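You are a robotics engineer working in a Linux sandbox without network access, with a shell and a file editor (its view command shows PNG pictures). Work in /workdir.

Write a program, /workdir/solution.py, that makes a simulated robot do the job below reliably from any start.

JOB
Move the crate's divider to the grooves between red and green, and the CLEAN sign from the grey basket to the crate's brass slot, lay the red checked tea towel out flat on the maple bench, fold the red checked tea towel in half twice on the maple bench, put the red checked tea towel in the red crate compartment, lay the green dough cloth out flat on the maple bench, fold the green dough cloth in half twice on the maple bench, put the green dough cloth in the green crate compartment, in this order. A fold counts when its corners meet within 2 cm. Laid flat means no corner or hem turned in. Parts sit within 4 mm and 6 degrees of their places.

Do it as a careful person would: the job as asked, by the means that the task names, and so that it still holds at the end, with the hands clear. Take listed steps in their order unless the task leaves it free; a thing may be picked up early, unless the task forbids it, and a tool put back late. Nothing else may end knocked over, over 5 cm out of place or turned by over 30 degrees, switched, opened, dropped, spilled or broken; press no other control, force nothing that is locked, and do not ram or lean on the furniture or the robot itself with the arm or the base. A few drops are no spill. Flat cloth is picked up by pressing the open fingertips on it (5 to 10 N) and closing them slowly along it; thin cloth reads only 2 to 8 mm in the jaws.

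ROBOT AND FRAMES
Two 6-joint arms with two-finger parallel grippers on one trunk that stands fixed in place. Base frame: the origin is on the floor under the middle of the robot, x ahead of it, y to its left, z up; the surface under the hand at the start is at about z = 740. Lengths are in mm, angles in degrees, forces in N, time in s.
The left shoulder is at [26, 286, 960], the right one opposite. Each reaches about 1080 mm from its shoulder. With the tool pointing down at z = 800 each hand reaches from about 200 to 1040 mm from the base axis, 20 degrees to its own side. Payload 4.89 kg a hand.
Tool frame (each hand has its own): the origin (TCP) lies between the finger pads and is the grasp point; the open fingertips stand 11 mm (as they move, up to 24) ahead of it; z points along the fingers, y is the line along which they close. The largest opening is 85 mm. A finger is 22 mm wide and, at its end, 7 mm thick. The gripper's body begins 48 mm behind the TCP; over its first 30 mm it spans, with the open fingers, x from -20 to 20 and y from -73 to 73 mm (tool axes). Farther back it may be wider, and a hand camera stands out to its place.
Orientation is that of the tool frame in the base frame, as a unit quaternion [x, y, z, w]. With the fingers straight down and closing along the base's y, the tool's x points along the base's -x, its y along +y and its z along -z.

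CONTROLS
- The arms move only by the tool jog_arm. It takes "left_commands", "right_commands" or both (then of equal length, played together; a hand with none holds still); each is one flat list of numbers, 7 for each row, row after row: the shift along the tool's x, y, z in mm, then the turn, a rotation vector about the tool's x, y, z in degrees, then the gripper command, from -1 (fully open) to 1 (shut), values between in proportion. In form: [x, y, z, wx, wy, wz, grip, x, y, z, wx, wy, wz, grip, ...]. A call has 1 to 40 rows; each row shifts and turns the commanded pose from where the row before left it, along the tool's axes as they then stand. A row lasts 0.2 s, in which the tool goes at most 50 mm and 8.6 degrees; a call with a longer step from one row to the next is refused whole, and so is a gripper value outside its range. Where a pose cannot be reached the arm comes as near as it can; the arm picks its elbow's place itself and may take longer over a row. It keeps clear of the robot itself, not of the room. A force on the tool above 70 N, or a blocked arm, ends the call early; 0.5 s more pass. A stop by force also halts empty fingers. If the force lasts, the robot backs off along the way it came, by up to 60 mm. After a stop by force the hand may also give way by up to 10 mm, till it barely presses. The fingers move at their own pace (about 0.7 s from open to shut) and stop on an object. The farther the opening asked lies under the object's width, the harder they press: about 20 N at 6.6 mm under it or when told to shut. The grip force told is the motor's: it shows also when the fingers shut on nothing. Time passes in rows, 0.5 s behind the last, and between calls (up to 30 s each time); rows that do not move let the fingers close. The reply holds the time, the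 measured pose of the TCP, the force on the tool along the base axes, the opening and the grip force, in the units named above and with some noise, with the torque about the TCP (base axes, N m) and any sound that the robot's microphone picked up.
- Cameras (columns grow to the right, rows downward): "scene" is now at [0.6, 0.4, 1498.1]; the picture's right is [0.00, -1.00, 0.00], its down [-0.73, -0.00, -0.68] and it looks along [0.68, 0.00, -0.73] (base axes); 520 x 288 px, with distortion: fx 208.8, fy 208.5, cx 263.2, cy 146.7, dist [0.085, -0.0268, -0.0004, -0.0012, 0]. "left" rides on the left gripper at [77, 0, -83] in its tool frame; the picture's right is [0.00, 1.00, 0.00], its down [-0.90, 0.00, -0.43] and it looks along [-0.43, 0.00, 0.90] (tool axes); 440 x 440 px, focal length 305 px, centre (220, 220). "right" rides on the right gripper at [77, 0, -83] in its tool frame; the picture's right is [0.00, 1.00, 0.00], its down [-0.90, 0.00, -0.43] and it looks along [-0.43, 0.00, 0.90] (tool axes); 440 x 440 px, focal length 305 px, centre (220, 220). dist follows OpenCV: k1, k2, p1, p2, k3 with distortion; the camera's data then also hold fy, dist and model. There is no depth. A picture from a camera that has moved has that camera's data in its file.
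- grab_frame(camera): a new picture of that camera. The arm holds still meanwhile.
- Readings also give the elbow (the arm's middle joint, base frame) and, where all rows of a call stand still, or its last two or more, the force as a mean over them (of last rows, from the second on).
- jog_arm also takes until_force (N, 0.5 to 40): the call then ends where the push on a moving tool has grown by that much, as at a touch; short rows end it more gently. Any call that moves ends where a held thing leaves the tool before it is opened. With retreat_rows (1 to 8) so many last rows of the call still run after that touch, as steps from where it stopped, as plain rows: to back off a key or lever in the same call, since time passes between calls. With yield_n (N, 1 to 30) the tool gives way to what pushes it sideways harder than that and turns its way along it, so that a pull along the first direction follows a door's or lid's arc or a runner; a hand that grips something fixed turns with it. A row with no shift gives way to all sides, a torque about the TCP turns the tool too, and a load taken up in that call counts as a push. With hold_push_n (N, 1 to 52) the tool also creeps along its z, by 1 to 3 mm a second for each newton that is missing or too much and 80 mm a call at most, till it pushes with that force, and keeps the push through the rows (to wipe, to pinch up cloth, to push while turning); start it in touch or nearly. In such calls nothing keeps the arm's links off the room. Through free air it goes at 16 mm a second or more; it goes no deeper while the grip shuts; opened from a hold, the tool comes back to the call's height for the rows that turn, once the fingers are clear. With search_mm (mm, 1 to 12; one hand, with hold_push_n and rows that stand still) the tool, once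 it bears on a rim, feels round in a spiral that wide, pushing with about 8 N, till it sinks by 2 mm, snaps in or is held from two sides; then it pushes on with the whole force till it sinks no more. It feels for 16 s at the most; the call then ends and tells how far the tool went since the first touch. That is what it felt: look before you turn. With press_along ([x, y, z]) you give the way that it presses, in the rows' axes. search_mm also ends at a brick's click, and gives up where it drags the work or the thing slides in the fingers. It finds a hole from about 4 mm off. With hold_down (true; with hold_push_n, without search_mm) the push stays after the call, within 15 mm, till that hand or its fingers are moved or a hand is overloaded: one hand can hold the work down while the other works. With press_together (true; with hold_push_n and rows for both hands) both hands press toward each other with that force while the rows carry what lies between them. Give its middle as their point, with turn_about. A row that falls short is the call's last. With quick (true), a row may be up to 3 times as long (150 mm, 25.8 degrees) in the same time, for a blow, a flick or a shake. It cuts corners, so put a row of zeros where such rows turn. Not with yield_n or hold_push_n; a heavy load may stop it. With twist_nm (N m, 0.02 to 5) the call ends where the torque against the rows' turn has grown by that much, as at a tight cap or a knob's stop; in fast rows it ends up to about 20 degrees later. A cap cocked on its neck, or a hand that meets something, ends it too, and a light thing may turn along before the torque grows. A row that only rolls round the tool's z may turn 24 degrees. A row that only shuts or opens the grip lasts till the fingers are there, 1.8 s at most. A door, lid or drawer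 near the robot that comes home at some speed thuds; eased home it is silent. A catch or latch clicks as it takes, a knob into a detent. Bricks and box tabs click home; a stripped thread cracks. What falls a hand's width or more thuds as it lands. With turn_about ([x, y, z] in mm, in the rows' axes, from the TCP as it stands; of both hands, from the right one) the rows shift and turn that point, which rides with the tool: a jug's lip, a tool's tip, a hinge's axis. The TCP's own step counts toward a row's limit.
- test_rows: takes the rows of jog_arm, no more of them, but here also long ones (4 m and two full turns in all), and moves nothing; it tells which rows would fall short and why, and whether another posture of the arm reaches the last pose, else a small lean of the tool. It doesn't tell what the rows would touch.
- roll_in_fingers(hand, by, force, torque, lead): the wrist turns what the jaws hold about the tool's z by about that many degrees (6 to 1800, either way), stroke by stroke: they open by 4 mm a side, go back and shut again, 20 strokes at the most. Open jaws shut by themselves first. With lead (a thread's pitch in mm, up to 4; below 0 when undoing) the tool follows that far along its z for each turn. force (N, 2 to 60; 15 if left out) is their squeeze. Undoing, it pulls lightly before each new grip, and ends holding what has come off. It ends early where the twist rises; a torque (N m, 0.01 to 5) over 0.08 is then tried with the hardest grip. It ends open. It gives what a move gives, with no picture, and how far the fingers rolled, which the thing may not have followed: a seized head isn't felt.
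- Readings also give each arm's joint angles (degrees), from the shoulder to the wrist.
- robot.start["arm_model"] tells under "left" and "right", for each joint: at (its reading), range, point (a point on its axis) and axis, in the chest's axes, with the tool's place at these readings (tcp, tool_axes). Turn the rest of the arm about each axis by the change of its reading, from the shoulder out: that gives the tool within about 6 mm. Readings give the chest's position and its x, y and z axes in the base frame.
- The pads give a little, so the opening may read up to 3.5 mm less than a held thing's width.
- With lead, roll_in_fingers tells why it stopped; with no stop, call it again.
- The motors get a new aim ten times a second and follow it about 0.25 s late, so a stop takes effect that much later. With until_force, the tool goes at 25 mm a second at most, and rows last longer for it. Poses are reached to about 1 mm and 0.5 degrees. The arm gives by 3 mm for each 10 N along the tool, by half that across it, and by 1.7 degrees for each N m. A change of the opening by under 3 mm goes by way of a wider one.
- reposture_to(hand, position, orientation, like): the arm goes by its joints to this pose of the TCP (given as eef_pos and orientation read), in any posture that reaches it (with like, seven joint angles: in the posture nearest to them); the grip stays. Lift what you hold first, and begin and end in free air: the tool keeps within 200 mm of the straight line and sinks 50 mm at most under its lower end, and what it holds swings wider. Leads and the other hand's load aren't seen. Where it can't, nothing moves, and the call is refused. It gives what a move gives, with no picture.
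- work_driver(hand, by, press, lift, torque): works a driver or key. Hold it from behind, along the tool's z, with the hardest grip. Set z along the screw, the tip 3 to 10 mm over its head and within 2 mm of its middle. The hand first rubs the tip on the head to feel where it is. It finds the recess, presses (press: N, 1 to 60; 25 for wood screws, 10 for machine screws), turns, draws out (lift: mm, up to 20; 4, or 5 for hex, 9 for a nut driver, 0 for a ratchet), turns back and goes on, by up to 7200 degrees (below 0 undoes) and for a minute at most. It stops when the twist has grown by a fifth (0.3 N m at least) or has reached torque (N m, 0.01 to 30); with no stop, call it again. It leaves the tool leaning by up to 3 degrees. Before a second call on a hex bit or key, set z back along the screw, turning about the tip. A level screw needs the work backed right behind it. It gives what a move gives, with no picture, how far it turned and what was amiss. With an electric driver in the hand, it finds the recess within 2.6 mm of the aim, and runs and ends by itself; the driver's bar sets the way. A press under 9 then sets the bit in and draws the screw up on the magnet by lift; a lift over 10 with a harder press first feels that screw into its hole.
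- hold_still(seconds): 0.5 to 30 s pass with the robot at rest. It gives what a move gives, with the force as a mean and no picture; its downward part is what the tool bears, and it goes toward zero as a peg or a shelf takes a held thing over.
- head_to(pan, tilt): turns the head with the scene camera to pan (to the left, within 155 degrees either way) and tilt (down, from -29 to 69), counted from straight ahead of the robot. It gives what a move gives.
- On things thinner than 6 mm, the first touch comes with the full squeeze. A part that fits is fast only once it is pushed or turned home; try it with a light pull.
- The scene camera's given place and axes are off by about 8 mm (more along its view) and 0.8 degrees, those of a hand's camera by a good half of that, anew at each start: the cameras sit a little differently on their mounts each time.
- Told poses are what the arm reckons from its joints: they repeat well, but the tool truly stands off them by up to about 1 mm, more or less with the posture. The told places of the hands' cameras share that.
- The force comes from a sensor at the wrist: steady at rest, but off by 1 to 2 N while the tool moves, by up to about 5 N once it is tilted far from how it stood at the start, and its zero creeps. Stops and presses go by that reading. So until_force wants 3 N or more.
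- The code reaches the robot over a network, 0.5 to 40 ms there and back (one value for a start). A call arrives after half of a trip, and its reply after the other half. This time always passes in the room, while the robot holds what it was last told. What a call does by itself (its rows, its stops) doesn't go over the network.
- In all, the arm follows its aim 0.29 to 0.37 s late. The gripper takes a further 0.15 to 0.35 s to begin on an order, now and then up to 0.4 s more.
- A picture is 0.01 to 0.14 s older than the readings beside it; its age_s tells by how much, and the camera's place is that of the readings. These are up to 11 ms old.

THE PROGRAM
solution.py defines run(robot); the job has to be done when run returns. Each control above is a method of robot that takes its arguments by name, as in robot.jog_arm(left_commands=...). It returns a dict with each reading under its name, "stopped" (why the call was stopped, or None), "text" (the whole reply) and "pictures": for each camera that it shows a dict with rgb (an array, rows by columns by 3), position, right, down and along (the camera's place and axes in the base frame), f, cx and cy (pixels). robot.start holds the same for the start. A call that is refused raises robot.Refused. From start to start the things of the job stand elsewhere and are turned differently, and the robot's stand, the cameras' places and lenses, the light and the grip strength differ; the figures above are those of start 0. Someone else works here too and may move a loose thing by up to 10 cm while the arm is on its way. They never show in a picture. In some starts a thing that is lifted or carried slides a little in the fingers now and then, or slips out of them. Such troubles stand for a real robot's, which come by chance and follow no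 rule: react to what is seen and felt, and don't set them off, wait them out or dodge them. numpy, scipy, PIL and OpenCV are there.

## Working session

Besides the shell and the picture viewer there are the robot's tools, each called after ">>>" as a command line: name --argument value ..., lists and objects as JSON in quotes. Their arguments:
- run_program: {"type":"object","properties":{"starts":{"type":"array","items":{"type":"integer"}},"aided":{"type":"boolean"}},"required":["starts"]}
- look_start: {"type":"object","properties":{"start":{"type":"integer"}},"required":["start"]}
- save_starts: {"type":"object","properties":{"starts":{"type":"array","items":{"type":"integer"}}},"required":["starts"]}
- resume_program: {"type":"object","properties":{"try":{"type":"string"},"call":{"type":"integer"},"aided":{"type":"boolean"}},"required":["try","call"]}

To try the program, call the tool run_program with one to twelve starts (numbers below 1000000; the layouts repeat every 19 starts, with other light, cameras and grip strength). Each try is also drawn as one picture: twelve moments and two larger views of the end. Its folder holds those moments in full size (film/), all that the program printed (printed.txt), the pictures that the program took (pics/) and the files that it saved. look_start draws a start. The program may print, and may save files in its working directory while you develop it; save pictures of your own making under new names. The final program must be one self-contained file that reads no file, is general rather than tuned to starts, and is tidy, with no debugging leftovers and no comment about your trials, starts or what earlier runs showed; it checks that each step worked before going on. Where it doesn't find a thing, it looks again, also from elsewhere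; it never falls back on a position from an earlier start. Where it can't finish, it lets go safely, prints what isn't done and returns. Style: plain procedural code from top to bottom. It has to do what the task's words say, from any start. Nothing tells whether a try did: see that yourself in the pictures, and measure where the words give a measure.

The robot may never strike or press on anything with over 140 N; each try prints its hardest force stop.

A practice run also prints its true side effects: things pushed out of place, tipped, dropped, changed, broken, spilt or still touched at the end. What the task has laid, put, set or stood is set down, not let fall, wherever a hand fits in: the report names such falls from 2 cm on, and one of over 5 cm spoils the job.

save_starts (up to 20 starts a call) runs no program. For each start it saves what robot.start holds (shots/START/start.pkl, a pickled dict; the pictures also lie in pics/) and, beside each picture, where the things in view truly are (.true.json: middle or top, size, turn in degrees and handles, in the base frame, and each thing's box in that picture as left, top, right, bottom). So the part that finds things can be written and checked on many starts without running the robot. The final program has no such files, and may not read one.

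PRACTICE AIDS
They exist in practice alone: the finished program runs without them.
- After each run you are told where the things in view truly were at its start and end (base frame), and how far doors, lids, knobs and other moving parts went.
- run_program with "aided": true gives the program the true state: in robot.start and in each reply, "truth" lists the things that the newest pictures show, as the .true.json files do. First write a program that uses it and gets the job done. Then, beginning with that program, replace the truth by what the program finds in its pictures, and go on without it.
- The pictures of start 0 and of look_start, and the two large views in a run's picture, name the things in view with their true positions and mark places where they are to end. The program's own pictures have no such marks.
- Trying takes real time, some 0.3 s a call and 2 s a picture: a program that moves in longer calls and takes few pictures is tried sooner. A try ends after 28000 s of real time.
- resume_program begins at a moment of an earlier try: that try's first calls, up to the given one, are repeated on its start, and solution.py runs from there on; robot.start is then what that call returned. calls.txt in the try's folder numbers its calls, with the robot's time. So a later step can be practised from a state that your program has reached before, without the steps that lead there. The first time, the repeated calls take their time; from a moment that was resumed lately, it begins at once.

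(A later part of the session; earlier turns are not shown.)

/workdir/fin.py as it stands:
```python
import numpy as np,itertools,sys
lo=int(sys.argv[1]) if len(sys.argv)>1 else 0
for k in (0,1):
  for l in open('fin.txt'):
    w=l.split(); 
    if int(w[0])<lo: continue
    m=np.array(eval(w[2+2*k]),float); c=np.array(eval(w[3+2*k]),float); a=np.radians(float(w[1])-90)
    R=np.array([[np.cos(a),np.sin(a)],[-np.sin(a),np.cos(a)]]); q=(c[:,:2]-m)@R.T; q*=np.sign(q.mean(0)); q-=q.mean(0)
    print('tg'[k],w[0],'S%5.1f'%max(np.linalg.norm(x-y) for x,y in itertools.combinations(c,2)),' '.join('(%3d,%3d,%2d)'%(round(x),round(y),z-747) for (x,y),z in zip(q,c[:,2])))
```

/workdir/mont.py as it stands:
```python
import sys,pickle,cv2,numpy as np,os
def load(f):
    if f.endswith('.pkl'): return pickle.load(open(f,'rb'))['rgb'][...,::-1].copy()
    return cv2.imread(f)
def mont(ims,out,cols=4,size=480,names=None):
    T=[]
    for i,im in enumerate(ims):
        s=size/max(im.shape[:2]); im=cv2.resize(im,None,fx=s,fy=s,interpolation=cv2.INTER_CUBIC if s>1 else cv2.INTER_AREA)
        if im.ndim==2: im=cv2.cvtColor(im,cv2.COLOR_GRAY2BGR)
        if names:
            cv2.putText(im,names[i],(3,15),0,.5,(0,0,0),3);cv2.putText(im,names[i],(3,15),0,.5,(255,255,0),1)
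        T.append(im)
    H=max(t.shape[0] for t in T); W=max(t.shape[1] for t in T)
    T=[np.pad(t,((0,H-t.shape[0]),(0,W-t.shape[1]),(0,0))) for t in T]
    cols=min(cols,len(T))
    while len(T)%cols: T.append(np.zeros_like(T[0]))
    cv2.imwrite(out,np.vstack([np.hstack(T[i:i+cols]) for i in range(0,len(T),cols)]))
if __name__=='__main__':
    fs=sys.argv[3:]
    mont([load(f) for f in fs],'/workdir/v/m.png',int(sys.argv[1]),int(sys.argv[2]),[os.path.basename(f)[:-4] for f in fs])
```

>>> run_program --starts '[382,383,384,385,386,387,388,389,390,391,392,393]'

```text
start 382: the program ran to its end; ended at 1157 s after 368 calls; force stops 0; side effects: none; picture: runs/069_start382/film.png
truly, at the start (base frame, mm): linen crate middle [693.0, -387.0, 765.0], turned -163.0 degrees; crate divider middle [741.0, -547.0, 779.0], turned -163.0 degrees; clean sign middle [432.0, 245.0, 781.0], turned -87.0 degrees; red checked tea towel middle [713.0, 262.0, 759.0], its own corners [[805.0, 376.0, 746.0], [609.0, 366.0, 768.0], [649.0, 149.0, 747.0], [806.0, 160.0, 749.0]], 32% lying open; maple bench top [810.0, -10.0, 740.0], turned 90.0 degrees; red crate compartment top [722.0, -481.0, 746.0], turned -163.0 degrees; green dough cloth middle [541.0, 252.0, 758.0], its own corners [[613.0, 339.0, 767.0], [441.0, 341.0, 753.0], [455.0, 148.0, 745.0], [640.0, 162.0, 745.0]], 46% lying open; green crate compartment top [665.0, -291.0, 746.0], turned -163.0 degrees; grey wash basket middle [625.0, 256.0, 767.0], turned -87.0 degrees
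truly, at the end (base frame, mm): linen crate middle [636.0, -446.0, 765.0], turned -92.0 degrees; crate divider middle [629.0, -447.0, 779.0], turned -92.0 degrees; clean sign middle [441.0, -440.0, 781.0], turned -92.0 degrees; red checked tea towel middle [553.0, -40.0, 743.0], its own corners [[436.0, -232.0, 744.0], [664.0, -239.0, 741.0], [707.0, 155.0, 748.0], [424.0, 169.0, 750.0]], 94% lying open; maple bench top [810.0, -10.0, 740.0], turned 90.0 degrees; red crate compartment top [734.0, -449.0, 746.0], turned -92.0 degrees; green dough cloth middle [522.0, 351.0, 757.0], its own corners [[607.0, 439.0, 745.0], [427.0, 447.0, 753.0], [427.0, 252.0, 745.0], [625.0, 255.0, 745.0]], 47% lying open; green crate compartment top [536.0, -443.0, 746.0], turned -92.0 degrees; grey wash basket middle [605.0, 349.0, 767.0], turned -90.0 degrees
Stopped, since the tea towel does not lie flat. Not done: folding and stowing the tea towel, folding and stowing the dough cloth, sliding the crate and the basket back.

start 383: the program ran to its end; ended at 586 s after 248 calls; force stops 0; side effects: none; picture: runs/069_start383/film.png
truly, at the start (base frame, mm): linen crate middle [657.0, -359.0, 765.0], turned 56.0 degrees; crate divider middle [518.0, -267.0, 779.0], turned 56.0 degrees; clean sign middle [387.0, 401.0, 781.0], turned -102.0 degrees; red checked tea towel middle [662.0, 343.0, 759.0], its own corners [[781.0, 429.0, 746.0], [589.0, 472.0, 767.0], [571.0, 252.0, 747.0], [726.0, 221.0, 749.0]], 33% lying open; maple bench top [760.0, 40.0, 740.0], turned 90.0 degrees; red crate compartment top [575.0, -305.0, 746.0], turned 56.0 degrees; green dough cloth middle [494.0, 380.0, 758.0], its own corners [[586.0, 445.0, 767.0], [421.0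, 492.0, 753.0], [383.0, 301.0, 745.0], [566.0, 267.0, 745.0]], 46% lying open; green crate compartment top [740.0, -415.0, 746.0], turned 56.0 degrees; grey wash basket middle [576.0, 362.0, 767.0], turned -102.0 degrees
truly, at the end (base frame, mm): linen crate middle [659.0, -361.0, 765.0], turned 57.0 degrees; crate divider middle [665.0, -364.0, 779.0], turned 57.0 degrees; clean sign middle [823.0, -467.0, 781.0], turned 57.0 degrees; red checked tea towel middle [588.0, -310.0, 751.0], its own corners [[587.0, -429.0, 747.0], [575.0, -425.0, 752.0], [577.0, -436.0, 748.0], [581.0, -435.0, 748.0]], 27% lying open; maple bench top [760.0, 40.0, 740.0], turned 90.0 degrees; red crate compartment top [576.0, -307.0, 746.0], turned 57.0 degrees; green dough cloth middle [748.0, -417.0, 752.0], its own corners [[753.0, -511.0, 755.0], [758.0, -506.0, 747.0], [754.0, -510.0, 749.0], [755.0, -508.0, 750.0]], 27% lying open; green crate compartment top [742.0, -415.0, 746.0], turned 57.0 degrees; grey wash basket middle [573.0, 361.0, 767.0], turned -101.0 degrees

start 384: the program ran to its end; ended at 715 s after 284 calls; force stops 0; side effects: none; picture: runs/069_start384/film.png
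truly, at the start (base frame, mm): linen crate middle [749.0, -103.0, 765.0], turned -85.0 degrees; crate divider middle [916.0, -89.0, 779.0], turned -85.0 degrees; clean sign middle [426.0, 514.0, 781.0], turned -92.0 degrees; red checked tea towel middle [707.0, 504.0, 759.0], its own corners [[809.0, 609.0, 746.0], [614.0, 618.0, 768.0], [632.0, 398.0, 747.0], [790.0, 394.0, 749.0]], 32% lying open; maple bench top [810.0, 190.0, 740.0], turned 90.0 degrees; red crate compartment top [847.0, -94.0, 746.0], turned -85.0 degrees; green dough cloth middle [535.0, 511.0, 758.0], its own corners [[614.0, 590.0, 767.0], [444.0, 609.0, 753.0], [439.0, 415.0, 745.0], [625.0, 412.0, 745.0]], 46% lying open; green crate compartment top [650.0, -111.0, 746.0], turned -85.0 degrees; grey wash basket middle [618.0, 507.0, 767.0], turned -92.0 degrees
truly, at the end (base frame, mm): linen crate middle [746.0, -105.0, 765.0], turned -86.0 degrees; crate divider middle [740.0, -107.0, 779.0], turned -86.0 degrees; clean sign middle [551.0, -119.0, 781.0], turned -86.0 degrees; red checked tea towel middle [848.0, -94.0, 752.0], its own corners [[918.0, -199.0, 752.0], [910.0, -199.0, 751.0], [905.0, -196.0, 747.0], [916.0, -190.0, 757.0]], 25% lying open; maple bench top [810.0, 190.0, 740.0], turned 90.0 degrees; red crate compartment top [844.0, -98.0, 746.0], turned -86.0 degrees; green dough cloth middle [654.0, -108.0, 753.0], its own corners [[717.0, -171.0, 760.0], [712.0, -169.0, 747.0], [718.0, -176.0, 749.0], [727.0, -175.0, 749.0]], 27% lying open; green crate compartment top [647.0, -112.0, 746.0], turned -86.0 degrees; grey wash basket middle [618.0, 506.0, 767.0], turned -92.0 degrees

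start 385: the program ran to its end; ended at 599 s after 250 calls; force stops 0; side effects: none; picture: runs/069_start385/film.png
truly, at the start (base frame, mm): linen crate middle [684.0, -294.0, 765.0], turned 127.0 degrees; crate divider middle [550.0, -394.0, 779.0], turned 127.0 degrees; clean sign middle [390.0, 407.0, 781.0], turned -92.0 degrees; red checked tea towel middle [671.0, 397.0, 759.0], its own corners [[774.0, 502.0, 746.0], [578.0, 511.0, 768.0], [597.0, 291.0, 747.0], [754.0, 287.0, 749.0]], 32% lying open; maple bench top [760.0, 140.0, 740.0], turned 90.0 degrees; red crate compartment top [605.0, -353.0, 746.0], turned 127.0 degrees; green dough cloth middle [499.0, 404.0, 758.0], its own corners [[579.0, 484.0, 768.0], [408.0, 502.0, 753.0], [403.0, 308.0, 745.0], [589.0, 305.0, 745.0]], 46% lying open; green crate compartment top [764.0, -234.0, 746.0], turned 127.0 degrees; grey wash basket middle [583.0, 400.0, 767.0], turned -92.0 degrees
truly, at the end (base frame, mm): linen crate middle [680.0, -295.0, 765.0], turned 125.0 degrees; crate divider middle [685.0, -290.0, 779.0], turned 125.0 degrees; clean sign middle [839.0, -183.0, 781.0], turned 125.0 degrees; red checked tea towel middle [610.0, -339.0, 751.0], its own corners [[719.0, -394.0, 747.0], [709.0, -393.0, 761.0], [717.0, -398.0, 750.0], [719.0, -399.0, 749.0]], 27% lying open; maple bench top [760.0, 140.0, 740.0], turned 90.0 degrees; red crate compartment top [599.0, -352.0, 746.0], turned 125.0 degrees; green dough cloth middle [763.0, -235.0, 752.0], its own corners [[854.0, -261.0, 755.0], [850.0, -251.0, 747.0], [854.0, -257.0, 749.0], [853.0, -253.0, 751.0]], 28% lying open; green crate compartment top [761.0, -238.0, 746.0], turned 125.0 degrees;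 grey wash basket middle [583.0, 400.0, 767.0], turned -92.0 degrees

start 386: the program ran to its end; ended at 659 s after 272 calls; force stops 0; side effects: none; picture: runs/069_start386/film.png
truly, at the start (base frame, mm): linen crate middle [594.0, -353.0, 765.0], turned 48.0 degrees; crate divider middle [470.0, -240.0, 779.0], turned 48.0 degrees; clean sign middle [336.0, 366.0, 781.0], turned -89.0 degrees; red checked tea towel middle [617.0, 372.0, 759.0], its own corners [[713.0, 483.0, 746.0], [518.0, 481.0, 768.0], [549.0, 262.0, 747.0], [707.0, 267.0, 749.0]], 32% lying open; maple bench top [710.0, 90.0, 740.0], turned 90.0 degrees; red crate compartment top [521.0, -287.0, 746.0], turned 48.0 degrees; green dough cloth middle [445.0, 369.0, 758.0], its own corners [[519.0, 453.0, 768.0], [349.0, 462.0, 753.0], [355.0, 268.0, 745.0], [540.0, 275.0, 745.0]], 46% lying open; green crate compartment top [668.0, -420.0, 746.0], turned 48.0 degrees; grey wash basket middle [529.0, 370.0, 767.0], turned -89.0 degrees
truly, at the end (base frame, mm): linen crate middle [589.0, -353.0, 765.0], turned 44.0 degrees; crate divider middle [594.0, -357.0, 779.0], turned 44.0 degrees; clean sign middle [724.0, -494.0, 781.0], turned 44.0 degrees; red checked tea towel middle [530.0, -289.0, 751.0], its own corners [[496.0, -406.0, 747.0], [494.0, -401.0, 755.0], [494.0, -406.0, 753.0], [498.0, -409.0, 751.0]], 27% lying open; maple bench top [710.0, 90.0, 740.0], turned 90.0 degrees; red crate compartment top [520.0, -282.0, 746.0], turned 44.0 degrees; green dough cloth middle [658.0, -426.0, 751.0], its own corners [[643.0, -515.0, 752.0], [654.0, -517.0, 747.0], [650.0, -521.0, 748.0], [655.0, -517.0, 750.0]], 28% lying open; green crate compartment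 top [658.0, -425.0, 746.0], turned 44.0 degrees; grey wash basket middle [529.0, 370.0, 767.0], turned -89.0 degrees

start 387: the program ran to its end; ended at 565 s after 245 calls; force stops 0; side effects: none; picture: runs/069_start387/film.png
truly, at the start (base frame, mm): linen crate middle [923.0, -213.0, 765.0], turned 121.0 degrees; crate divider middle [780.0, -300.0, 779.0], turned 121.0 degrees; clean sign middle [485.0, 515.0, 781.0], turned -100.0 degrees; red checked tea towel middle [762.0, 464.0, 759.0], its own corners [[879.0, 553.0, 746.0], [687.0, 591.0, 768.0], [672.0, 371.0, 747.0], [828.0, 343.0, 749.0]], 33% lying open; maple bench top [860.0, 140.0, 740.0], turned 90.0 degrees; red crate compartment top [839.0, -264.0, 746.0], turned 121.0 degrees; green dough cloth middle [593.0, 497.0, 758.0], its own corners [[684.0, 564.0, 766.0], [517.0, 607.0, 753.0], [484.0, 416.0, 745.0], [667.0, 385.0, 745.0]], 46% lying open; green crate compartment top [1008.0, -162.0, 746.0], turned 121.0 degrees; grey wash basket middle [675.0, 480.0, 767.0], turned -100.0 degrees
truly, at the end (base frame, mm): linen crate middle [921.0, -215.0, 765.0], turned 120.0 degrees; crate divider middle [926.0, -211.0, 779.0], turned 120.0 degrees; clean sign middle [1090.0, -118.0, 781.0], turned 120.0 degrees; red checked tea towel middle [846.0, -253.0, 751.0], its own corners [[953.0, -316.0, 747.0], [945.0, -316.0, 754.0], [949.0, -319.0, 752.0], [954.0, -315.0, 752.0]], 26% lying open; maple bench top [860.0, 140.0, 740.0], turned 90.0 degrees; red crate compartment top [836.0, -265.0, 746.0], turned 120.0 degrees; green dough cloth middle [1008.0, -164.0, 752.0], its own corners [[1092.0, -201.0, 762.0], [1092.0, -194.0, 747.0], [1095.0, -201.0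, 749.0], [1095.0, -193.0, 749.0]], 27% lying open; green crate compartment top [1007.0, -166.0, 746.0], turned 120.0 degrees

start 388: the program ran to its end; ended at 580 s after 255 calls; force stops 0; side effects: none; picture: runs/069_start388/film.png
truly, at the start (base frame, mm): linen crate middle [578.0, -307.0, 765.0], turned 105.0 degrees; crate divider middle [416.0, -349.0, 779.0], turned 105.0 degrees; clean sign middle [376.0, 369.0, 781.0], turned -93.0 degrees; red checked tea towel middle [657.0, 354.0, 759.0], its own corners [[762.0, 457.0, 746.0], [566.0, 470.0, 768.0], [581.0, 250.0, 747.0], [739.0, 243.0, 749.0]], 32% lying open; maple bench top [760.0, 90.0, 740.0], turned 90.0 degrees; red crate compartment top [482.0, -332.0, 746.0], turned 105.0 degrees; green dough cloth middle [486.0, 364.0, 758.0], its own corners [[567.0, 443.0, 766.0], [396.0, 464.0, 753.0], [388.0, 270.0, 745.0], [574.0, 264.0, 745.0]], 46% lying open; green crate compartment top [674.0, -282.0, 746.0], turned 105.0 degrees; grey wash basket middle [569.0, 359.0, 767.0], turned -93.0 degrees
truly, at the end (base frame, mm): linen crate middle [597.0, -301.0, 765.0], turned 106.0 degrees; crate divider middle [603.0, -298.0, 779.0], turned 106.0 degrees; clean sign middle [784.0, -248.0, 781.0], turned 106.0 degrees; red checked tea towel middle [514.0, -320.0, 751.0], its own corners [[601.0, -406.0, 747.0], [592.0, -405.0, 754.0], [598.0, -411.0, 753.0], [601.0, -410.0, 750.0]], 26% lying open; maple bench top [760.0, 90.0, 740.0], turned 90.0 degrees; red crate compartment top [502.0, -327.0, 746.0], turned 106.0 degrees; green dough cloth middle [697.0, -271.0, 751.0], its own corners [[772.0, -327.0, 753.0], [775.0, -318.0, 747.0], [775.0, -324.0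, 748.0], [773.0, -317.0, 750.0]], 27% lying open; green crate compartment top [692.0, -274.0, 746.0], turned 106.0 degrees; grey wash basket middle [567.0, 359.0, 767.0], turned -93.0 degrees

start 389: the program ran to its end; ended at 656 s after 275 calls; force stops 1, the hardest at 94 N; side effects: none; picture: runs/069_start389/film.png
truly, at the start (base frame, mm): linen crate middle [706.0, -254.0, 765.0], turned 87.0 degrees; crate divider middle [538.0, -246.0, 779.0], turned 87.0 degrees; clean sign middle [490.0, 505.0, 781.0], turned -95.0 degrees; red checked tea towel middle [770.0, 482.0, 759.0], its own corners [[877.0, 582.0, 746.0], [682.0, 600.0, 768.0], [691.0, 380.0, 747.0], [848.0, 369.0, 749.0]], 32% lying open; maple bench top [860.0, 190.0, 740.0], turned 90.0 degrees; red crate compartment top [607.0, -249.0, 746.0], turned 87.0 degrees; green dough cloth middle [598.0, 497.0, 758.0], its own corners [[682.0, 573.0, 766.0], [512.0, 599.0, 753.0], [498.0, 405.0, 745.0], [684.0, 394.0, 745.0]], 46% lying open; green crate compartment top [805.0, -258.0, 746.0], turned 87.0 degrees; grey wash basket middle [682.0, 489.0, 767.0], turned -95.0 degrees
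truly, at the end (base frame, mm): linen crate middle [706.0, -253.0, 765.0], turned 87.0 degrees; crate divider middle [713.0, -252.0, 779.0], turned 87.0 degrees; clean sign middle [900.0, -262.0, 781.0], turned 87.0 degrees; red checked tea towel middle [621.0, -248.0, 751.0], its own corners [[681.0, -358.0, 747.0], [677.0, -348.0, 756.0], [681.0, -356.0, 755.0], [682.0, -357.0, 752.0]], 26% lying open; maple bench top [860.0, 190.0, 740.0], turned 90.0 degrees; red crate compartment top [607.0, -248.0, 746.0], turned 87.0 degrees; green dough cloth middle [808.0, -253.0, 751.0], its own corners [[871.0, -328.0, 747.0], [868.0, -326.0, 749.0], [868.0, -326.0, 750.0], [860.0, -321.0, 752.0]], 27% lying open; green crate compartment top [805.0, -257.0, 746.0], turned 87.0 degrees

start 390: the program ran to its end; ended at 573 s after 250 calls; force stops 0; side effects: none; picture: runs/069_start390/film.png
truly, at the start (base frame, mm): linen crate middle [685.0, -289.0, 765.0], turned 82.0 degrees; crate divider middle [519.0, -265.0, 779.0], turned 82.0 degrees; clean sign middle [431.0, 454.0, 781.0], turned -96.0 degrees; red checked tea towel middle [710.0, 423.0, 759.0], its own corners [[820.0, 520.0, 746.0], [626.0, 544.0, 768.0], [628.0, 323.0, 747.0], [785.0, 308.0, 749.0]], 32% lying open; maple bench top [810.0, 140.0, 740.0], turned 90.0 degrees; red crate compartment top [587.0, -275.0, 746.0], turned 82.0 degrees; green dough cloth middle [539.0, 443.0, 758.0], its own corners [[623.0, 516.0, 769.0], [456.0, 548.0, 753.0], [437.0, 355.0, 745.0], [622.0, 338.0, 745.0]], 47% lying open; green crate compartment top [783.0, -303.0, 746.0], turned 82.0 degrees; grey wash basket middle [622.0, 433.0, 767.0], turned -96.0 degrees
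truly, at the end (base frame, mm): linen crate middle [703.0, -297.0, 765.0], turned 76.0 degrees; crate divider middle [710.0, -297.0, 779.0], turned 76.0 degrees; clean sign middle [891.0, -346.0, 781.0], turned 76.0 degrees; red checked tea towel middle [622.0, -274.0, 751.0], its own corners [[651.0, -393.0, 747.0], [647.0, -387.0, 758.0], [652.0, -394.0, 749.0], [649.0, -394.0, 748.0]], 27% lying open; maple bench top [810.0, 140.0, 740.0], turned 90.0 degrees; red crate compartment top [607.0, -272.0, 746.0], turned 76.0 degrees; green dough cloth middle [801.0, -319.0, 752.0], its own corners [[843.0, -403.0, 751.0], [830.0, -399.0, 747.0], [834.0, -406.0, 749.0], [844.0, -406.0, 747.0]], 28% lying open; green crate compartment top [799.0, -322.0, 746.0], turned 76.0 degrees; grey wash basket middle [624.0, 431.0, 767.0], turned -97.0 degrees

start 391: the program ran to its end; ended at 593 s after 258 calls; force stops 0; side effects: none; picture: runs/069_start391/film.png
truly, at the start (base frame, mm): linen crate middle [943.0, -299.0, 765.0], turned -144.0 degrees; crate divider middle [1042.0, -434.0, 779.0], turned -144.0 degrees; clean sign middle [434.0, 453.0, 781.0], turned -100.0 degrees; red checked tea towel middle [710.0, 403.0, 759.0], its own corners [[827.0, 493.0, 746.0], [634.0, 530.0, 768.0], [622.0, 309.0, 747.0], [777.0, 283.0, 749.0]], 33% lying open; maple bench top [810.0, 90.0, 740.0], turned 90.0 degrees; red crate compartment top [1001.0, -379.0, 746.0], turned -144.0 degrees; green dough cloth middle [541.0, 435.0, 758.0], its own corners [[632.0, 502.0, 766.0], [465.0, 545.0, 753.0], [433.0, 353.0, 745.0], [616.0, 324.0, 745.0]], 46% lying open; green crate compartment top [884.0, -219.0, 746.0], turned -144.0 degrees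; grey wash basket middle [623.0, 419.0, 767.0], turned -100.0 degrees
truly, at the end (base frame, mm): linen crate middle [942.0, -296.0, 765.0], turned -144.0 degrees; crate divider middle [937.0, -292.0, 779.0], turned -144.0 degrees; clean sign middle [826.0, -139.0, 781.0], turned -144.0 degrees; red checked tea towel middle [1008.0, -379.0, 751.0], its own corners [[953.0, -491.0, 747.0], [965.0, -483.0, 754.0], [956.0, -489.0, 752.0], [951.0, -490.0, 749.0]], 27% lying open; maple bench top [810.0, 90.0, 740.0], turned 90.0 degrees; red crate compartment top [1000.0, -376.0, 746.0], turned -144.0 degrees; green dough cloth middle [891.0, -225.0, 752.0], its own corners [[859.0, -317.0, 753.0], [882.0, -309.0, 747.0], [869.0, -316.0, 748.0], [875.0, -315.0, 751.0]], 27% lying open; green crate compartment top [883.0, -216.0, 746.0], turned -144.0 degrees; grey wash basket middle [623.0, 418.0, 767.0], turned -100.0 degrees
truly, parts that move: second window handle turns from 0 (shut) to 90 (open) degrees: 0 at the start, 0 to 0 on the way, 0 at the end

start 392: the program ran to its end; ended at 754 s after 326 calls; force stops 0; side effects: none; picture: runs/069_start392/film.png
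truly, at the start (base frame, mm): linen crate middle [649.0, -293.0, 765.0], turned 174.0 degrees; crate divider middle [631.0, -459.0, 779.0], turned 174.0 degrees; clean sign middle [339.0, 385.0, 781.0], turned -89.0 degrees; red checked tea towel middle [620.0, 389.0, 759.0], its own corners [[717.0, 498.0, 746.0], [522.0, 498.0, 768.0], [551.0, 280.0, 747.0], [709.0, 283.0, 749.0]], 32% lying open; maple bench top [710.0, 90.0, 740.0], turned 90.0 degrees; red crate compartment top [639.0, -391.0, 746.0], turned 174.0 degrees; green dough cloth middle [448.0, 388.0, 758.0], its own corners [[524.0, 471.0, 767.0], [353.0, 481.0, 753.0], [357.0, 287.0, 745.0], [543.0, 293.0, 745.0]], 46% lying open; green crate compartment top [659.0, -194.0, 746.0], turned 174.0 degrees; grey wash basket middle [532.0, 388.0, 767.0], turned -89.0 degrees
truly, at the end (base frame, mm): linen crate middle [645.0, -290.0, 765.0], turned 178.0 degrees; crate divider middle [644.0, -283.0, 779.0], turned 178.0 degrees; clean sign middle [651.0, -95.0, 781.0], turned -2.0 degrees; red checked tea towel middle [639.0, -377.0, 751.0], its own corners [[745.0, -314.0, 747.0], [745.0, -323.0, 753.0], [746.0, -320.0, 751.0], [743.0, -312.0, 751.0]], 26% lying open; maple bench top [710.0, 90.0, 740.0], turned 90.0 degrees; red crate compartment top [641.0, -389.0, 746.0], turned 178.0 degrees; green dough cloth middle [647.0, -189.0, 752.0], its own corners [[724.0, -140.0, 755.0], [717.0, -133.0, 747.0], [724.0, -132.0, 749.0], [721.0, -139.0, 750.0]], 28% lying open; green crate compartment top [648.0, -191.0, 746.0], turned 178.0 degrees; grey wash basket middle [532.0, 387.0, 767.0], turned -90.0 degrees

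start 393: the program ran to its end; ended at 610 s after 277 calls; force stops 0; side effects: none; picture: runs/069_start393/film.png
truly, at the start (base frame, mm): linen crate middle [796.0, -393.0, 765.0], turned -151.0 degrees; crate divider middle [878.0, -540.0, 779.0], turned -151.0 degrees; clean sign middle [440.0, 290.0, 781.0], turned -79.0 degrees; red checked tea towel middle [716.0, 343.0, 759.0], its own corners [[793.0, 468.0, 746.0], [600.0, 434.0, 768.0], [667.0, 223.0, 747.0], [822.0, 254.0, 749.0]], 32% lying open; maple bench top [810.0, -10.0, 740.0], turned 90.0 degrees; red crate compartment top [844.0, -479.0, 746.0], turned -151.0 degrees; green dough cloth middle [547.0, 312.0, 758.0], its own corners [[607.0, 407.0, 767.0], [437.0, 387.0, 753.0], [475.0, 197.0, 745.0], [656.0, 235.0, 745.0]], 46% lying open; green crate compartment top [748.0, -306.0, 746.0], turned -151.0 degrees; grey wash basket middle [629.0, 326.0, 767.0], turned -79.0 degrees
truly, at the end (base frame, mm): linen crate middle [796.0, -392.0, 765.0], turned -150.0 degrees; crate divider middle [793.0, -386.0, 779.0], turned 30.0 degrees; clean sign middle [699.0, -223.0, 781.0], turned -150.0 degrees; red checked tea towel middle [853.0, -482.0, 751.0], its own corners [[793.0, -590.0, 747.0], [794.0, -582.0, 752.0], [788.0, -586.0, 750.0], [792.0, -591.0, 749.0]], 26% lying open; maple bench top [810.0, -10.0, 740.0], turned 90.0 degrees; red crate compartment top [846.0, -477.0, 746.0], turned -150.0 degrees; green dough cloth middle [754.0, -315.0, 752.0], its own corners [[715.0, -392.0, 755.0], [728.0, -402.0, 747.0], [719.0, -405.0, 749.0], [718.0, -397.0, 751.0]], 28% lying open; green crate compartment top [747.0, -305.0, 746.0], turned -150.0 degrees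; grey wash basket middle [630.0, 328.0, 767.0], turned -80.0 degrees
```

```bash
cd /workdir && cp -r src old/src_069 && cat >> fin.txt <<'E'
383 57 [588,-310] [[587,-429,747],[575,-425,752],[577,-436,748],[581,-435,748]] [748,-417] [[753,-511,755],[758,-506,747],[754,-510,749],[755,-508,750]]
384 -86 [848,-94] [[918,-199,752],[910,-199,751],[905,-196,747],[916,-190,757]] [654,-108] [[717,-171,760],[712,-169,747],[718,-176,749],[727,-175,749]]
385 125 [610,-339] [[719,-394,747],[709,-393,761],[717,-398,750],[719,-399,749]] [763,-235] [[854,-261,755],[850,-251,747],[854,-257,749],[853,-253,751]]
386 44 [530,-289] [[496,-406,747],[494,-401,755],[494,-406,753],[498,-409,751]] [658,-426] [[643,-515,752],[654,-517,747],[650,-521,748],[655,-517,750]]
387 120 [846,-253] [[953,-316,747],[945,-316,754],[949,-319,752],[954,-315,752]] [1008,-164] [[1092,-201,762],[1092,-194,747],[1095,-201,749],[1095,-193,749]]
388 106 [514,-320] [[601,-406,747],[592,-405,754],[598,-411,753],[601,-410,750]] [697,-271] [[772,-327,753],[775,-318,747],[775,-324,748],[773,-317,750]]
389 87 [621,-248] [[681,-358,747],[677,-348,756],[681,-356,755],[682,-357,752]] [808,-253] [[871,-328,747],[868,-326,749],[868,-326,750],[860,-321,752]]
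390 76 [622,-274] [[651,-393,747],[647,-387,758],[652,-394,749],[649,-394,748]] [801,-319] [[843,-403,751],[830,-399,747],[834,-406,749],[844,-406,747]]
391 -144 [1008,-379] [[953,-491,747],[965,-483,754],[956,-489,752],[951,-490,749]] [891,-225] [[859,-317,753],[882,-309,747],[869,-316,748],[875,-315,751]]
392 178 [639,-377] [[745,-314,747],[745,-323,753],[746,-320,751],[743,-312,751]] [647,-189] [[724,-140,755],[717,-133,747],[724,-132,749],[721,-139,750]]
393 -150 [853,-482] [[793,-590,747],[794,-582,752],[788,-586,750],[792,-591,749]] [754,-315] [[715,-392,755],[728,-402,747],[719,-405,749],[718,-397,751]]
E
python3 fin.py 383; cat uv.py; grep -n -i "force\b\|stopped" runs/069_start389/calls.txt | grep -v until_force | head; head -5 runs/069_start389/calls.txt | cut -c1-300
```

```text
t 383 S 13.6 (  5, -6, 0) ( -8, -3, 5) (  0,  6, 1) (  3,  3, 1)
t 384 S 16.0 (  6,  3, 5) ( -2,  3, 4) ( -7, -1, 0) (  4, -6,10)
t 385 S 17.2 (  4,  0, 0) ( -4, -6,14) (  0,  2, 3) (  1,  4, 2)
t 386 S  9.8 (  1,  0, 0) ( -4, -2, 8) ( -1,  1, 6) (  4,  1, 4)
t 387 S 10.6 (  3,  1, 0) ( -4, -3, 7) ( -2,  2, 5) (  4,  1, 5)
t 388 S 11.4 (  3, -1, 0) ( -5, -5, 7) ( -1,  3, 6) (  2,  3, 3)
t 389 S 14.0 (  1,  3, 0) ( -4, -7, 9) (  1,  1, 8) (  2,  2, 5)
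t 390 S 13.2 (  1,  1, 0) ( -4, -4,11) (  3,  1, 2) (  0,  2, 1)
t 391 S 16.4 (  0,  4, 0) (  1,-10, 7) (  0,  1, 5) ( -2,  5, 2)
t 392 S 11.4 (  3,  0, 0) ( -6,  0, 6) ( -3,  1, 4) (  5, -2, 4)
t 393 S  9.7 (  3,  0, 0) ( -3, -5, 5) ( -3,  3, 3) (  3,  2, 2)
g 383 S 10.7 (  0,  3, 8) (  1, -4, 0) (  0,  2, 2) (  0, -1, 3)
g 384 S 16.3 ( -1, -2,13) ( -6, -4, 0) ( -1,  3, 2) (  8,  3, 2)
g 385 S 13.4 ( -2,  5, 8) (  0, -5, 0) (  0,  2, 2) (  2, -2, 4)
g 386 S 12.3 ( -7,  4, 5) (  2, -3, 0) (  2,  3, 1) (  3, -4, 3)
g 387 S 16.6 ( -3,  2,15) (  0, -4, 0) ( -1,  4, 2) (  3, -3, 2)
g 388 S 11.2 ( -3,  5, 6) (  2, -3, 0) (  1,  3, 1) (  1, -5, 3)
g 389 S 14.0 (  4,  3, 0) (  1,  1, 2) (  1,  1, 3) ( -7, -4, 5)
g 390 S 15.7 (  5, -2, 4) ( -9, -2, 0) ( -3,  3, 2) (  7,  1, 0)
g 391 S 25.1 ( -5, 12, 6) (  2,-12, 0) (  0,  3, 1) (  3, -3, 4)
g 392 S 12.7 ( -4,  3, 8) (  3, -5, 0) (  4,  2, 2) ( -3,  0, 3)
g 393 S 18.2 ( -9,  1, 8) (  7, -5, 0) (  5,  4, 2) ( -3,  1, 4)
# uv.py RUN start from to cols size : cloth views of an unaided run (last of each see), seen from above
exec(open('/workdir/lib.py').read())
run=int(sys.argv[1]); cols,size=int(sys.argv[2]),int(sys.argv[3]); ims=[]
for spec in sys.argv[4:]:
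  s,a,b=(list(map(int,spec.split(',')))+[0,999])[:3]
  fs=sorted(glob.glob('runs/%03d_start%d/pics/*_right.png'%(run,s))); N=lambda f:int(f.split('/')[-1][:3])
  ps=[dict(json.load(open(f[:-3]+'json')),n=N(f),file=f) for f in fs]
  for p in ps: p['position']=np.array(p['position']); p['m']=on_level(p,[(220,165)],740)[0]
  ps=[p for p in ps if p['n']>60 and abs(p['m'][1])<230 and p['position'][2]>1080]
  for p,q in zip(ps,ps[1:]+[None]):
    if (q and q['n']-p['n']<=3) or not a<=p['n']<=b: continue
    p['rgb']=cv2.imread(p['file'])[...,::-1].copy(); r=290 if p['position'][2]>1190 else 210
    im,_=ortho(p,p['m']-(55,0),r,744,2*r/size,0); cv2.putText(im,'%d #%d'%(s,p['n']),(3,14),0,.5,(255,0,0),1); ims.append(im)
mont(ims,'/workdir/v/m.png',cols,size)
1 2.2 s jog_arm
2 2.2 s grab_frame
3 5.4 s jog_arm
4 5.5 s grab_frame
5 5.5 s grab_frame
```

```bash
cd /workdir && python3 uv.py 69 7 270 382
```

```text
(no output)
```

View /workdir/v/m.png

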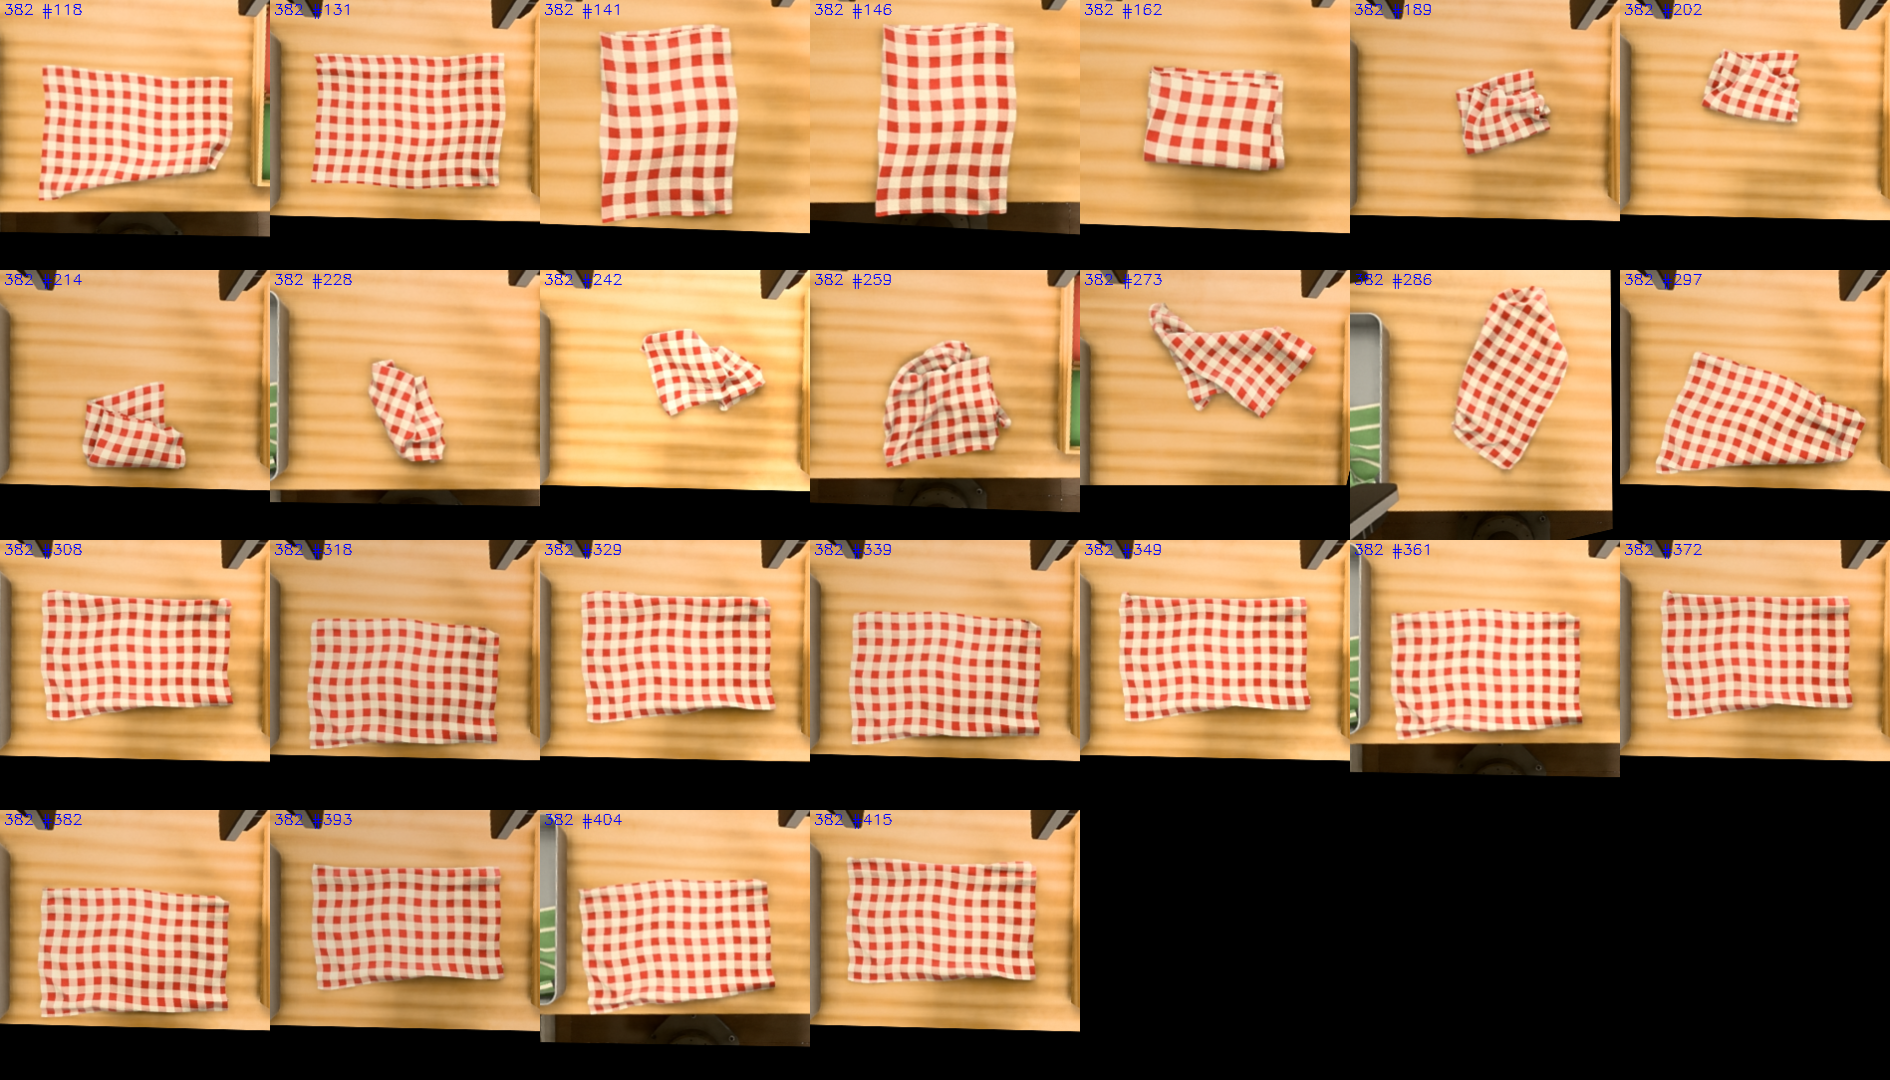

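```bash
cd /workdir && ls runs/069_start389 runs/069_start389/film | head -40; grep -v "jog_arm$\|grab_frame$" runs/069_start389/calls.txt | head; cat pk2.py; cat rp.py
```

```text
runs/069_start389:
calls.txt
film
film.png
pics
printed.txt
solution.py

runs/069_start389/film:
00_0s.png
01_23s.png
02_54s.png
03_84s.png
04_114s.png
05_160s.png
06_206s.png
07_265s.png
08_331s.png
09_437s.png
10_544s.png
11_656s.png
# pk2.py RUN t|g size starts : last F1, F2 and pre-stow views of unaided runs with side excesses
exec(open('/workdir/lib.py').read())
run=int(sys.argv[1]); cl=TOWEL if sys.argv[2]=='t' else DOUGH_CLOTH; size=int(sys.argv[3]); ims=[]; show=list(map(int,sys.argv[4:]))
for d in dirs(run):
  s=num(d); fs=sorted(glob.glob(d+'/pics/*_right.png')); N=lambda f:int(f.split('/')[-1][:3])
  ps=[dict(json.load(open(f[:-3]+'json')),n=N(f),file=f) for f in fs]
  for p in ps: p['position']=np.array(p['position']); p['m']=on_level(p,[(220,165)],740)[0]
  ps=[p for p in ps if p['n']>100 and abs(p['m'][1])<230 and 1080<p['position'][2]]
  ps=[p for p,q in zip(ps,ps[1:]+[None]) if not(q and q['n']-p['n']<=3)]
  state.update(crate=np.array([0,-2000,0]),basket=np.array([0,2000,0]),bench=np.array([200,-600])); out=[]
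  for p in ps[::-1]:
    p=dict(U(run,s,p['n']),m=p['m'],n=p['n']); rgb=sample(p,grid(p['m']-(50,0),60,744,3))
    if dyed_like(rgb,cl).mean()<.1: continue
    out.append(p)
    if len(out)==4: break
  txt=''
  for p,k in ((out[3],1),(out[1],2)):
    o=outline_in(p,cl,p['m']); c=corners_of(o); txt+=' F%d %s'%(k,np.round(sides_of(c)-np.array(cl['size'][::-1]*2)/((k,2)*2)).astype(int))
    if s in show:
      r=np.ptp(o,axis=0).max()/2+14; im,px=ortho(p,c.mean(0),r,745,2*r/size,0); cv2.putText(im,'%d'%s,(3,14),0,.5,(255,0,0),1); ims.append(im)
  print(s,txt)
mont(ims,'/workdir/v/m.png',6,size)
# rp.py RUN cols size start,from,to ... : raw pictures of an unaided run
import sys,glob,cv2,numpy as np
from mont import mont
run,cols,size=map(int,sys.argv[1:4]); ims=[]
for spec in sys.argv[4:]:
    s,a,b=map(int,spec.split(','))
    for f in sorted(glob.glob('runs/%03d_start%d/pics/*.png'%(run,s))):
        n=f.split('/')[-1]
        if a<=int(n[:3])<=b: im=(255*(cv2.imread(f)/255.)**.8).astype(np.uint8); cv2.putText(im,'%d %s'%(s,n[:5]),(3,20),0,.7,(255,0,0),2); ims.append(im)
mont(ims,'/workdir/v/m.png',cols,size)
```

```bash
cd /workdir && python3 rp.py 69 8 235 382,162,189
```

```text
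(no output)
```

View /workdir/v/m.png

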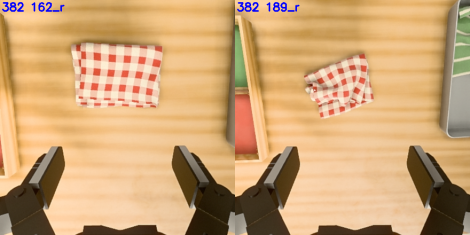

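```bash
cd /workdir && sed -n 128,180p runs/069_start382/calls.txt | awk '{printf "%s:%s%s ", $1,$2,($4=="jog_arm"?"":"*")}'; echo; python3 pk2.py 69 g 310 391 393 384; ls runs/069_start382/pics | grep png | tr '\n' ' ' | sed 's/.png//g; s/_right/r/g; s/_left/l/g; s/_scene/s/g' | cut -c1-700; echo; grep grab runs/069_start382/calls.txt | awk '{printf "%s ",$1}'; echo; cat exp/dbg.py; cat exp/e29.py; cat mkr.py
```

```text
128:286.3 129:288.4 130:292.2 131:292.2* 132:295.8 133:300.8 134:305.2 135:306.6 136:308.4 137:310.5 138:315.1 139:316.5 140:318.3 141:320.3 142:324.7 143:326.1 144:327.9 145:329.9 146:335.1 147:336.5 148:338.3 149:341.2 150:346.0 151:347.4 152:349.2 153:355.2 154:355.2* 155:359.5 156:365.2 157:367.0 158:368.4 159:372.4 160:373.7 161:378.5 162:379.5 163:390.7 164:391.8 165:395.6 166:395.6* 167:399.3 168:415.1 169:416.5 170:419.9 171:421.4 172:426.3 173:427.3 174:433.1 175:437.1 176:437.1* 177:440.2 178:447.8 179:449.2 180:454.2 
000l 000r 000s 002s 004r 005l 008r 009l 011r 012l 015r 016l 025r 028r 036r 057l 059r 069r 081r 084l 093l 095l 113l 116r 118r 131r 141r 146r 151r 152l 162r 189r 202r 214r 225r 228r 242r 256r 259r 273r 284r 286r 297r 308r 318r 329r 339r 349r 359r 361r 372r 382r 393r 402r 404r 415r 

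2 4 5 7 8 10 11 13 14 21 23 29 45 47 55 64 67 74 76 90 92 94 104 112 117 121 122 131 154 166 176 186 188 201 214 216 229 239 241 251 261 270 280 289 299 308 310 320 329 339 348 350 360 

# ---- development aids
import time, pickle, os, sys
ARM_MODEL={'left': {'at': [14.47, 18.26, 0.0, 79.54, 97.82, 89.97, 14.44], 'range': [[-170.0, 170.0], [-95.0, 112.0], [0.0, 0.0], [2.0, 164.0], [-66.0, 273.0], [-170.0, 170.0], [-175.0, 175.0]], 'point': [[60.0, 420.0, 0.0], [25.5, 286.4, 0.0], [25.5, 286.4, 0.0], [187.2, 380.0, 403.6], [563.2, 282.9, 350.4], [531.5, 160.0, 350.4], [628.4, 134.9, 250.5]], 'axis': [[0.0, 0.0, -1.0], [0.2498, 0.9683, 0.0], [0.0, 0.0, 0.0], [0.2498, 0.9683, 0.0], [-0.2498, -0.9683, 0.0], [0.9683, -0.2498, 0.0005], [-0.0003, 0.0007, 1.0]], 'slides': [False, False, False, False, False, False, False], 'tcp': [628.4, 134.8, 108.4], 'tool_axes': [[-1.0, 0.0005, -0.0003], [0.0005, 1.0, -0.0007], [0.0003, -0.0007, -1.0]]}, 'right': {'at': [-4.58, -6.0, 0.0, 110.67, 104.7, 89.98, -4.6], 'range': [[-170.0, 170.0], [-95.0, 112.0], [0.0, 0.0], [2.0, 164.0], [-66.0, 273.0], [-170.0, 170.0], [-175.0, 175.0]], 'point': [[60.0, -420.0, 0.0], [71.0, -282.4, 0.0], [71.0, -282.4, 0.0], [16.3, -409.5, 422.7], [394.3, -439.8, 323.4], [404.4, -313.2, 323.4], [504.1, -321.1, 223.4]], 'axis': [[0.0, 0.0, 1.0], [0.0798, 0.9968, 0.0], [0.0, 0.0, 0.0], [0.0798, 0.9968, 0.0], [-0.0798, -0.9968, 0.0], [-0.9968, 0.0798, -0.0004], [0.0004, 0.0002, -1.0]], 'slides': [False, False, False, False, False, False, False], 'tcp': [504.2, -321.1, 81.4], 'tool_axes': [[-1.0, -0.0004, -0.0004], [-0.0004, 1.0, 0.0002], [0.0004, 0.0002, -1.0]]}}
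D={'n':0,'calls':0,'truth':{},'t0':time.time(),'verbose':True}
np.set_printoptions(precision=1,suppress=True,linewidth=200)
class Spy:
    def __init__(s,r):
        s.r=r; s.start=dict(r.start); s.Refused=r.Refused
        s.start.setdefault('arm_model',ARM_MODEL); s.keep(s.start)
        if 'left_eef_pos' not in s.start: s.start.update({k:v for k,v in s.hold_still(seconds=0.5).items() if k!='pictures'})
    def keep(s,o):
        for t in o.get('truth') or []: D['truth'][t['name']]=t
    def __getattr__(s,n):
        def f(**k):
            t0=time.time(); o=getattr(s.r,n)(**k); s.keep(o); D['calls']+=1
            if n=='grab_frame':
                c=k['camera']; p=dict(o['pictures'][c]); p['truth']=o.get('truth'); p['cam']=c
                p['poses']={h:pose(h) for h in HANDS}; p['open']={h:opening(h) for h in HANDS}
                p['state']={a:b for a,b in state.items() if a not in('robot','reply')}
                p['who']=[sys._getframe(i).f_code.co_name for i in (1,2,3)]
                pickle.dump(p,open('p%03d_%s.pkl'%(D['calls'],c),'wb'))
                if D['verbose']: print('  #%d pic %s'%(D['calls'],c))
            elif n=='jog_arm' and (D['verbose'] or o['stopped'] or any('reach' in a for a in o)):
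                hs=[h for h in HANDS if h+'_commands' in k]
                extra={a:b for a,b in o.items() if not a.startswith(('left_','right_','chest','head','left joints','right joints')) and a not in('text','truth','pictures','clock','stopped')}
                print('  #%d jog %dr %.0fs t=%.0f'%(D['calls'],len(k[hs[0]+'_commands'])//7,time.time()-t0,o['clock']),*['%s %s F%s o%s g%s'%(h[0],o[h+'_eef_pos'],o[h+'_wrist_force'],o[h+'_opening'],o[h+'_gripper_force']) for h in hs],(o['stopped'] or '')[:70],[a[:50] for a in extra if not a.startswith('stopped')] or '')
            return o
        return f
def dwake(robot):
    robot=Spy(robot); wake(robot)
    for h in HANDS: state['width'][h]=0.0 if robot.start[h+'_gripper_force']>3 else min(85,robot.start[h+'_opening'])
    return robot
def T(n):
    return [v for k,v in D['truth'].items() if n in k][0]
def snap(c): return state['robot'].grab_frame(camera=c)['pictures'][c]
def tell(n):
    if D['truth']: print('  TRUTH',{k:v for k,v in T(n).items() if k not in('box','corners')})
def variant():
    return int(np.argmin([gap(p,state['robot'].start['left_eef_pos']) for p in [[628.4, 134.8, 1068.5], [600.3, 233.2, 1030.5], [543.5, 136.8, 1027.5], [630.9, 188.4, 1074.5], [628.2, 204.2, 1002.9], [554.3, 215.7, 988.9], [530.4, 179.8, 995.0], [544.7, 133.7, 1014.6], [544.3, 133.6, 1072.3], [628.3, 208.9, 1020.6], [627.1, 226.9, 1059.6], [540.0, 151.4, 1050.5]]]))
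import builtins, json
def print(*a,**k):
    with open('log.txt','a') as f: builtins.print(*a,file=f)
def rec(**k):
    with open('rec.jsonl','a') as f: f.write(json.dumps(k,default=lambda x:np.asarray(x).tolist())+'\n')
def TP(n):
    t=T(n); q=np.array([*t['centre'][:2],t['yaw']-90.]); return at(world(q,({'l':6.5,'b':-6.2}.get(n[0],0),0)),q[2])
def df(a,b): return np.array([*local(b,a[:2]),wrap(a[2]-b[2])])
def spy(*names):
    def short(x):
        if isinstance(x,dict): return 'pic' if 'rgb' in x else '{'+' '.join('%s:%s'%(k,short(v)) for k,v in x.items())[:260]+'}'
        if isinstance(x,np.ndarray): return ' '.join(str(x).split()) if x.size<=8 else 'arr'
        if isinstance(x,(list,tuple)): return '('+' '.join(short(v) for v in x[:6])+')'
        if callable(x): return ''
        return '%.2f'%x if isinstance(x,(float,np.floating)) else str(x)
    def wrapf(n,f):
        def g(*a,**k):
            r=f(*a,**k); print('> %s #%d t=%.0f'%(n,D['calls'],state['reply']['clock']),short(a)[:110],'->',short(r)); return r
        return g
    for n in names: globals()[n]=wrapf(n,globals()[n])
import traceback
def guarded(f):
    def run(robot):
        try: f(robot)
        except Exception: print('## CRASH',traceback.format_exc()[-900:])
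    return run
real_run=run
@guarded
def run(robot):
    robot=dwake(robot); D['verbose']=False; watch(); spy('ease_divider_in','feel_sign_in','is_seated','find_plate','take')
    f=follow
    def g(steps,speed,**k):
        r=f(steps,speed,**k); w=sys._getframe(1).f_code.co_name
        if w=='carry' and speed==120: snap('right'); snap('scene'); print('  hang',opening('right'))
        if w=='clamp': snap('right')
        return r
    globals()['follow']=g
    real_run(robot)
# python3 mkr.py RUN START PIC < body
exec(open('/workdir/lib.py').read())
import base64,subprocess
p=P(glob.glob('/workdir/runs/%03d_start%s/p%03d_*.pkl'%(int(sys.argv[1]),sys.argv[2],int(sys.argv[3])))[0])
def lit(x): return 'np.array(%r)'%x.tolist() if isinstance(x,np.ndarray) else '{'+','.join('%r:%s'%(k,lit(v)) for k,v in x.items())+'}' if isinstance(x,dict) else repr(float(x) if isinstance(x,np.floating) else x)
body=''.join('    '+l for l in sys.stdin)
open('/workdir/exp/r.py','w').write("@guarded\ndef run(robot):\n    robot=dwake(robot); D['verbose']=False; state.update(%s)\n%s"%(lit(p['state']),body))
subprocess.call(['/workdir/mk.sh','r'])Traceback (most recent call last):
  File "/workdir/pk2.py", line 17, in <module>
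    for p,k in ((out[3],1),(out[1],2)):
                 ~~~^^^
IndexError: list index out of range
```

View /workdir/v/m.png

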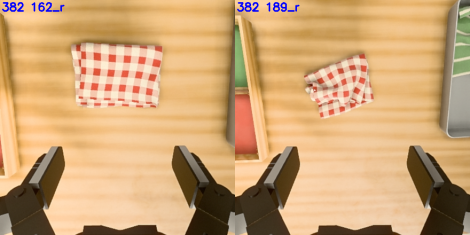

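```bash
cd /workdir && sed -i "s/^  txt=''$/  txt=''\n  if len(out)<4: continue/" pk2.py && python3 pk2.py 69 g 310 391 393 384 387 390 383
```

```text
383  F1 [-3 -3  1 -8] F2 [-5 -1 -5  2]
384  F1 [ 2 -2  8 -3] F2 [ 0 -9 11 -3]
385  F1 [ 2  3 10 -3] F2 [ 1  6 -2  9]
386  F1 [-2 -2 -5 -5] F2 [-5 -2 -8  3]
387  F1 [ 4  3 10 -3] F2 [0 3 0 9]
388  F1 [-5 -3 -7 -6] F2 [-4 -1 -8  3]
389  F1 [ 1 -5  7  2] F2 [ 0 -1 -7  5]
390  F1 [ 2  0  5 -3] F2 [-3  0 -5 10]
391  F1 [-13  -3 -10  -6] F2 [-12  -2 -15   3]
392  F1 [ 4  1 10 -3] F2 [ 1  2  3 10]
393  F1 [-7 -5  4  0] F2 [-1 -1  1  3]
```

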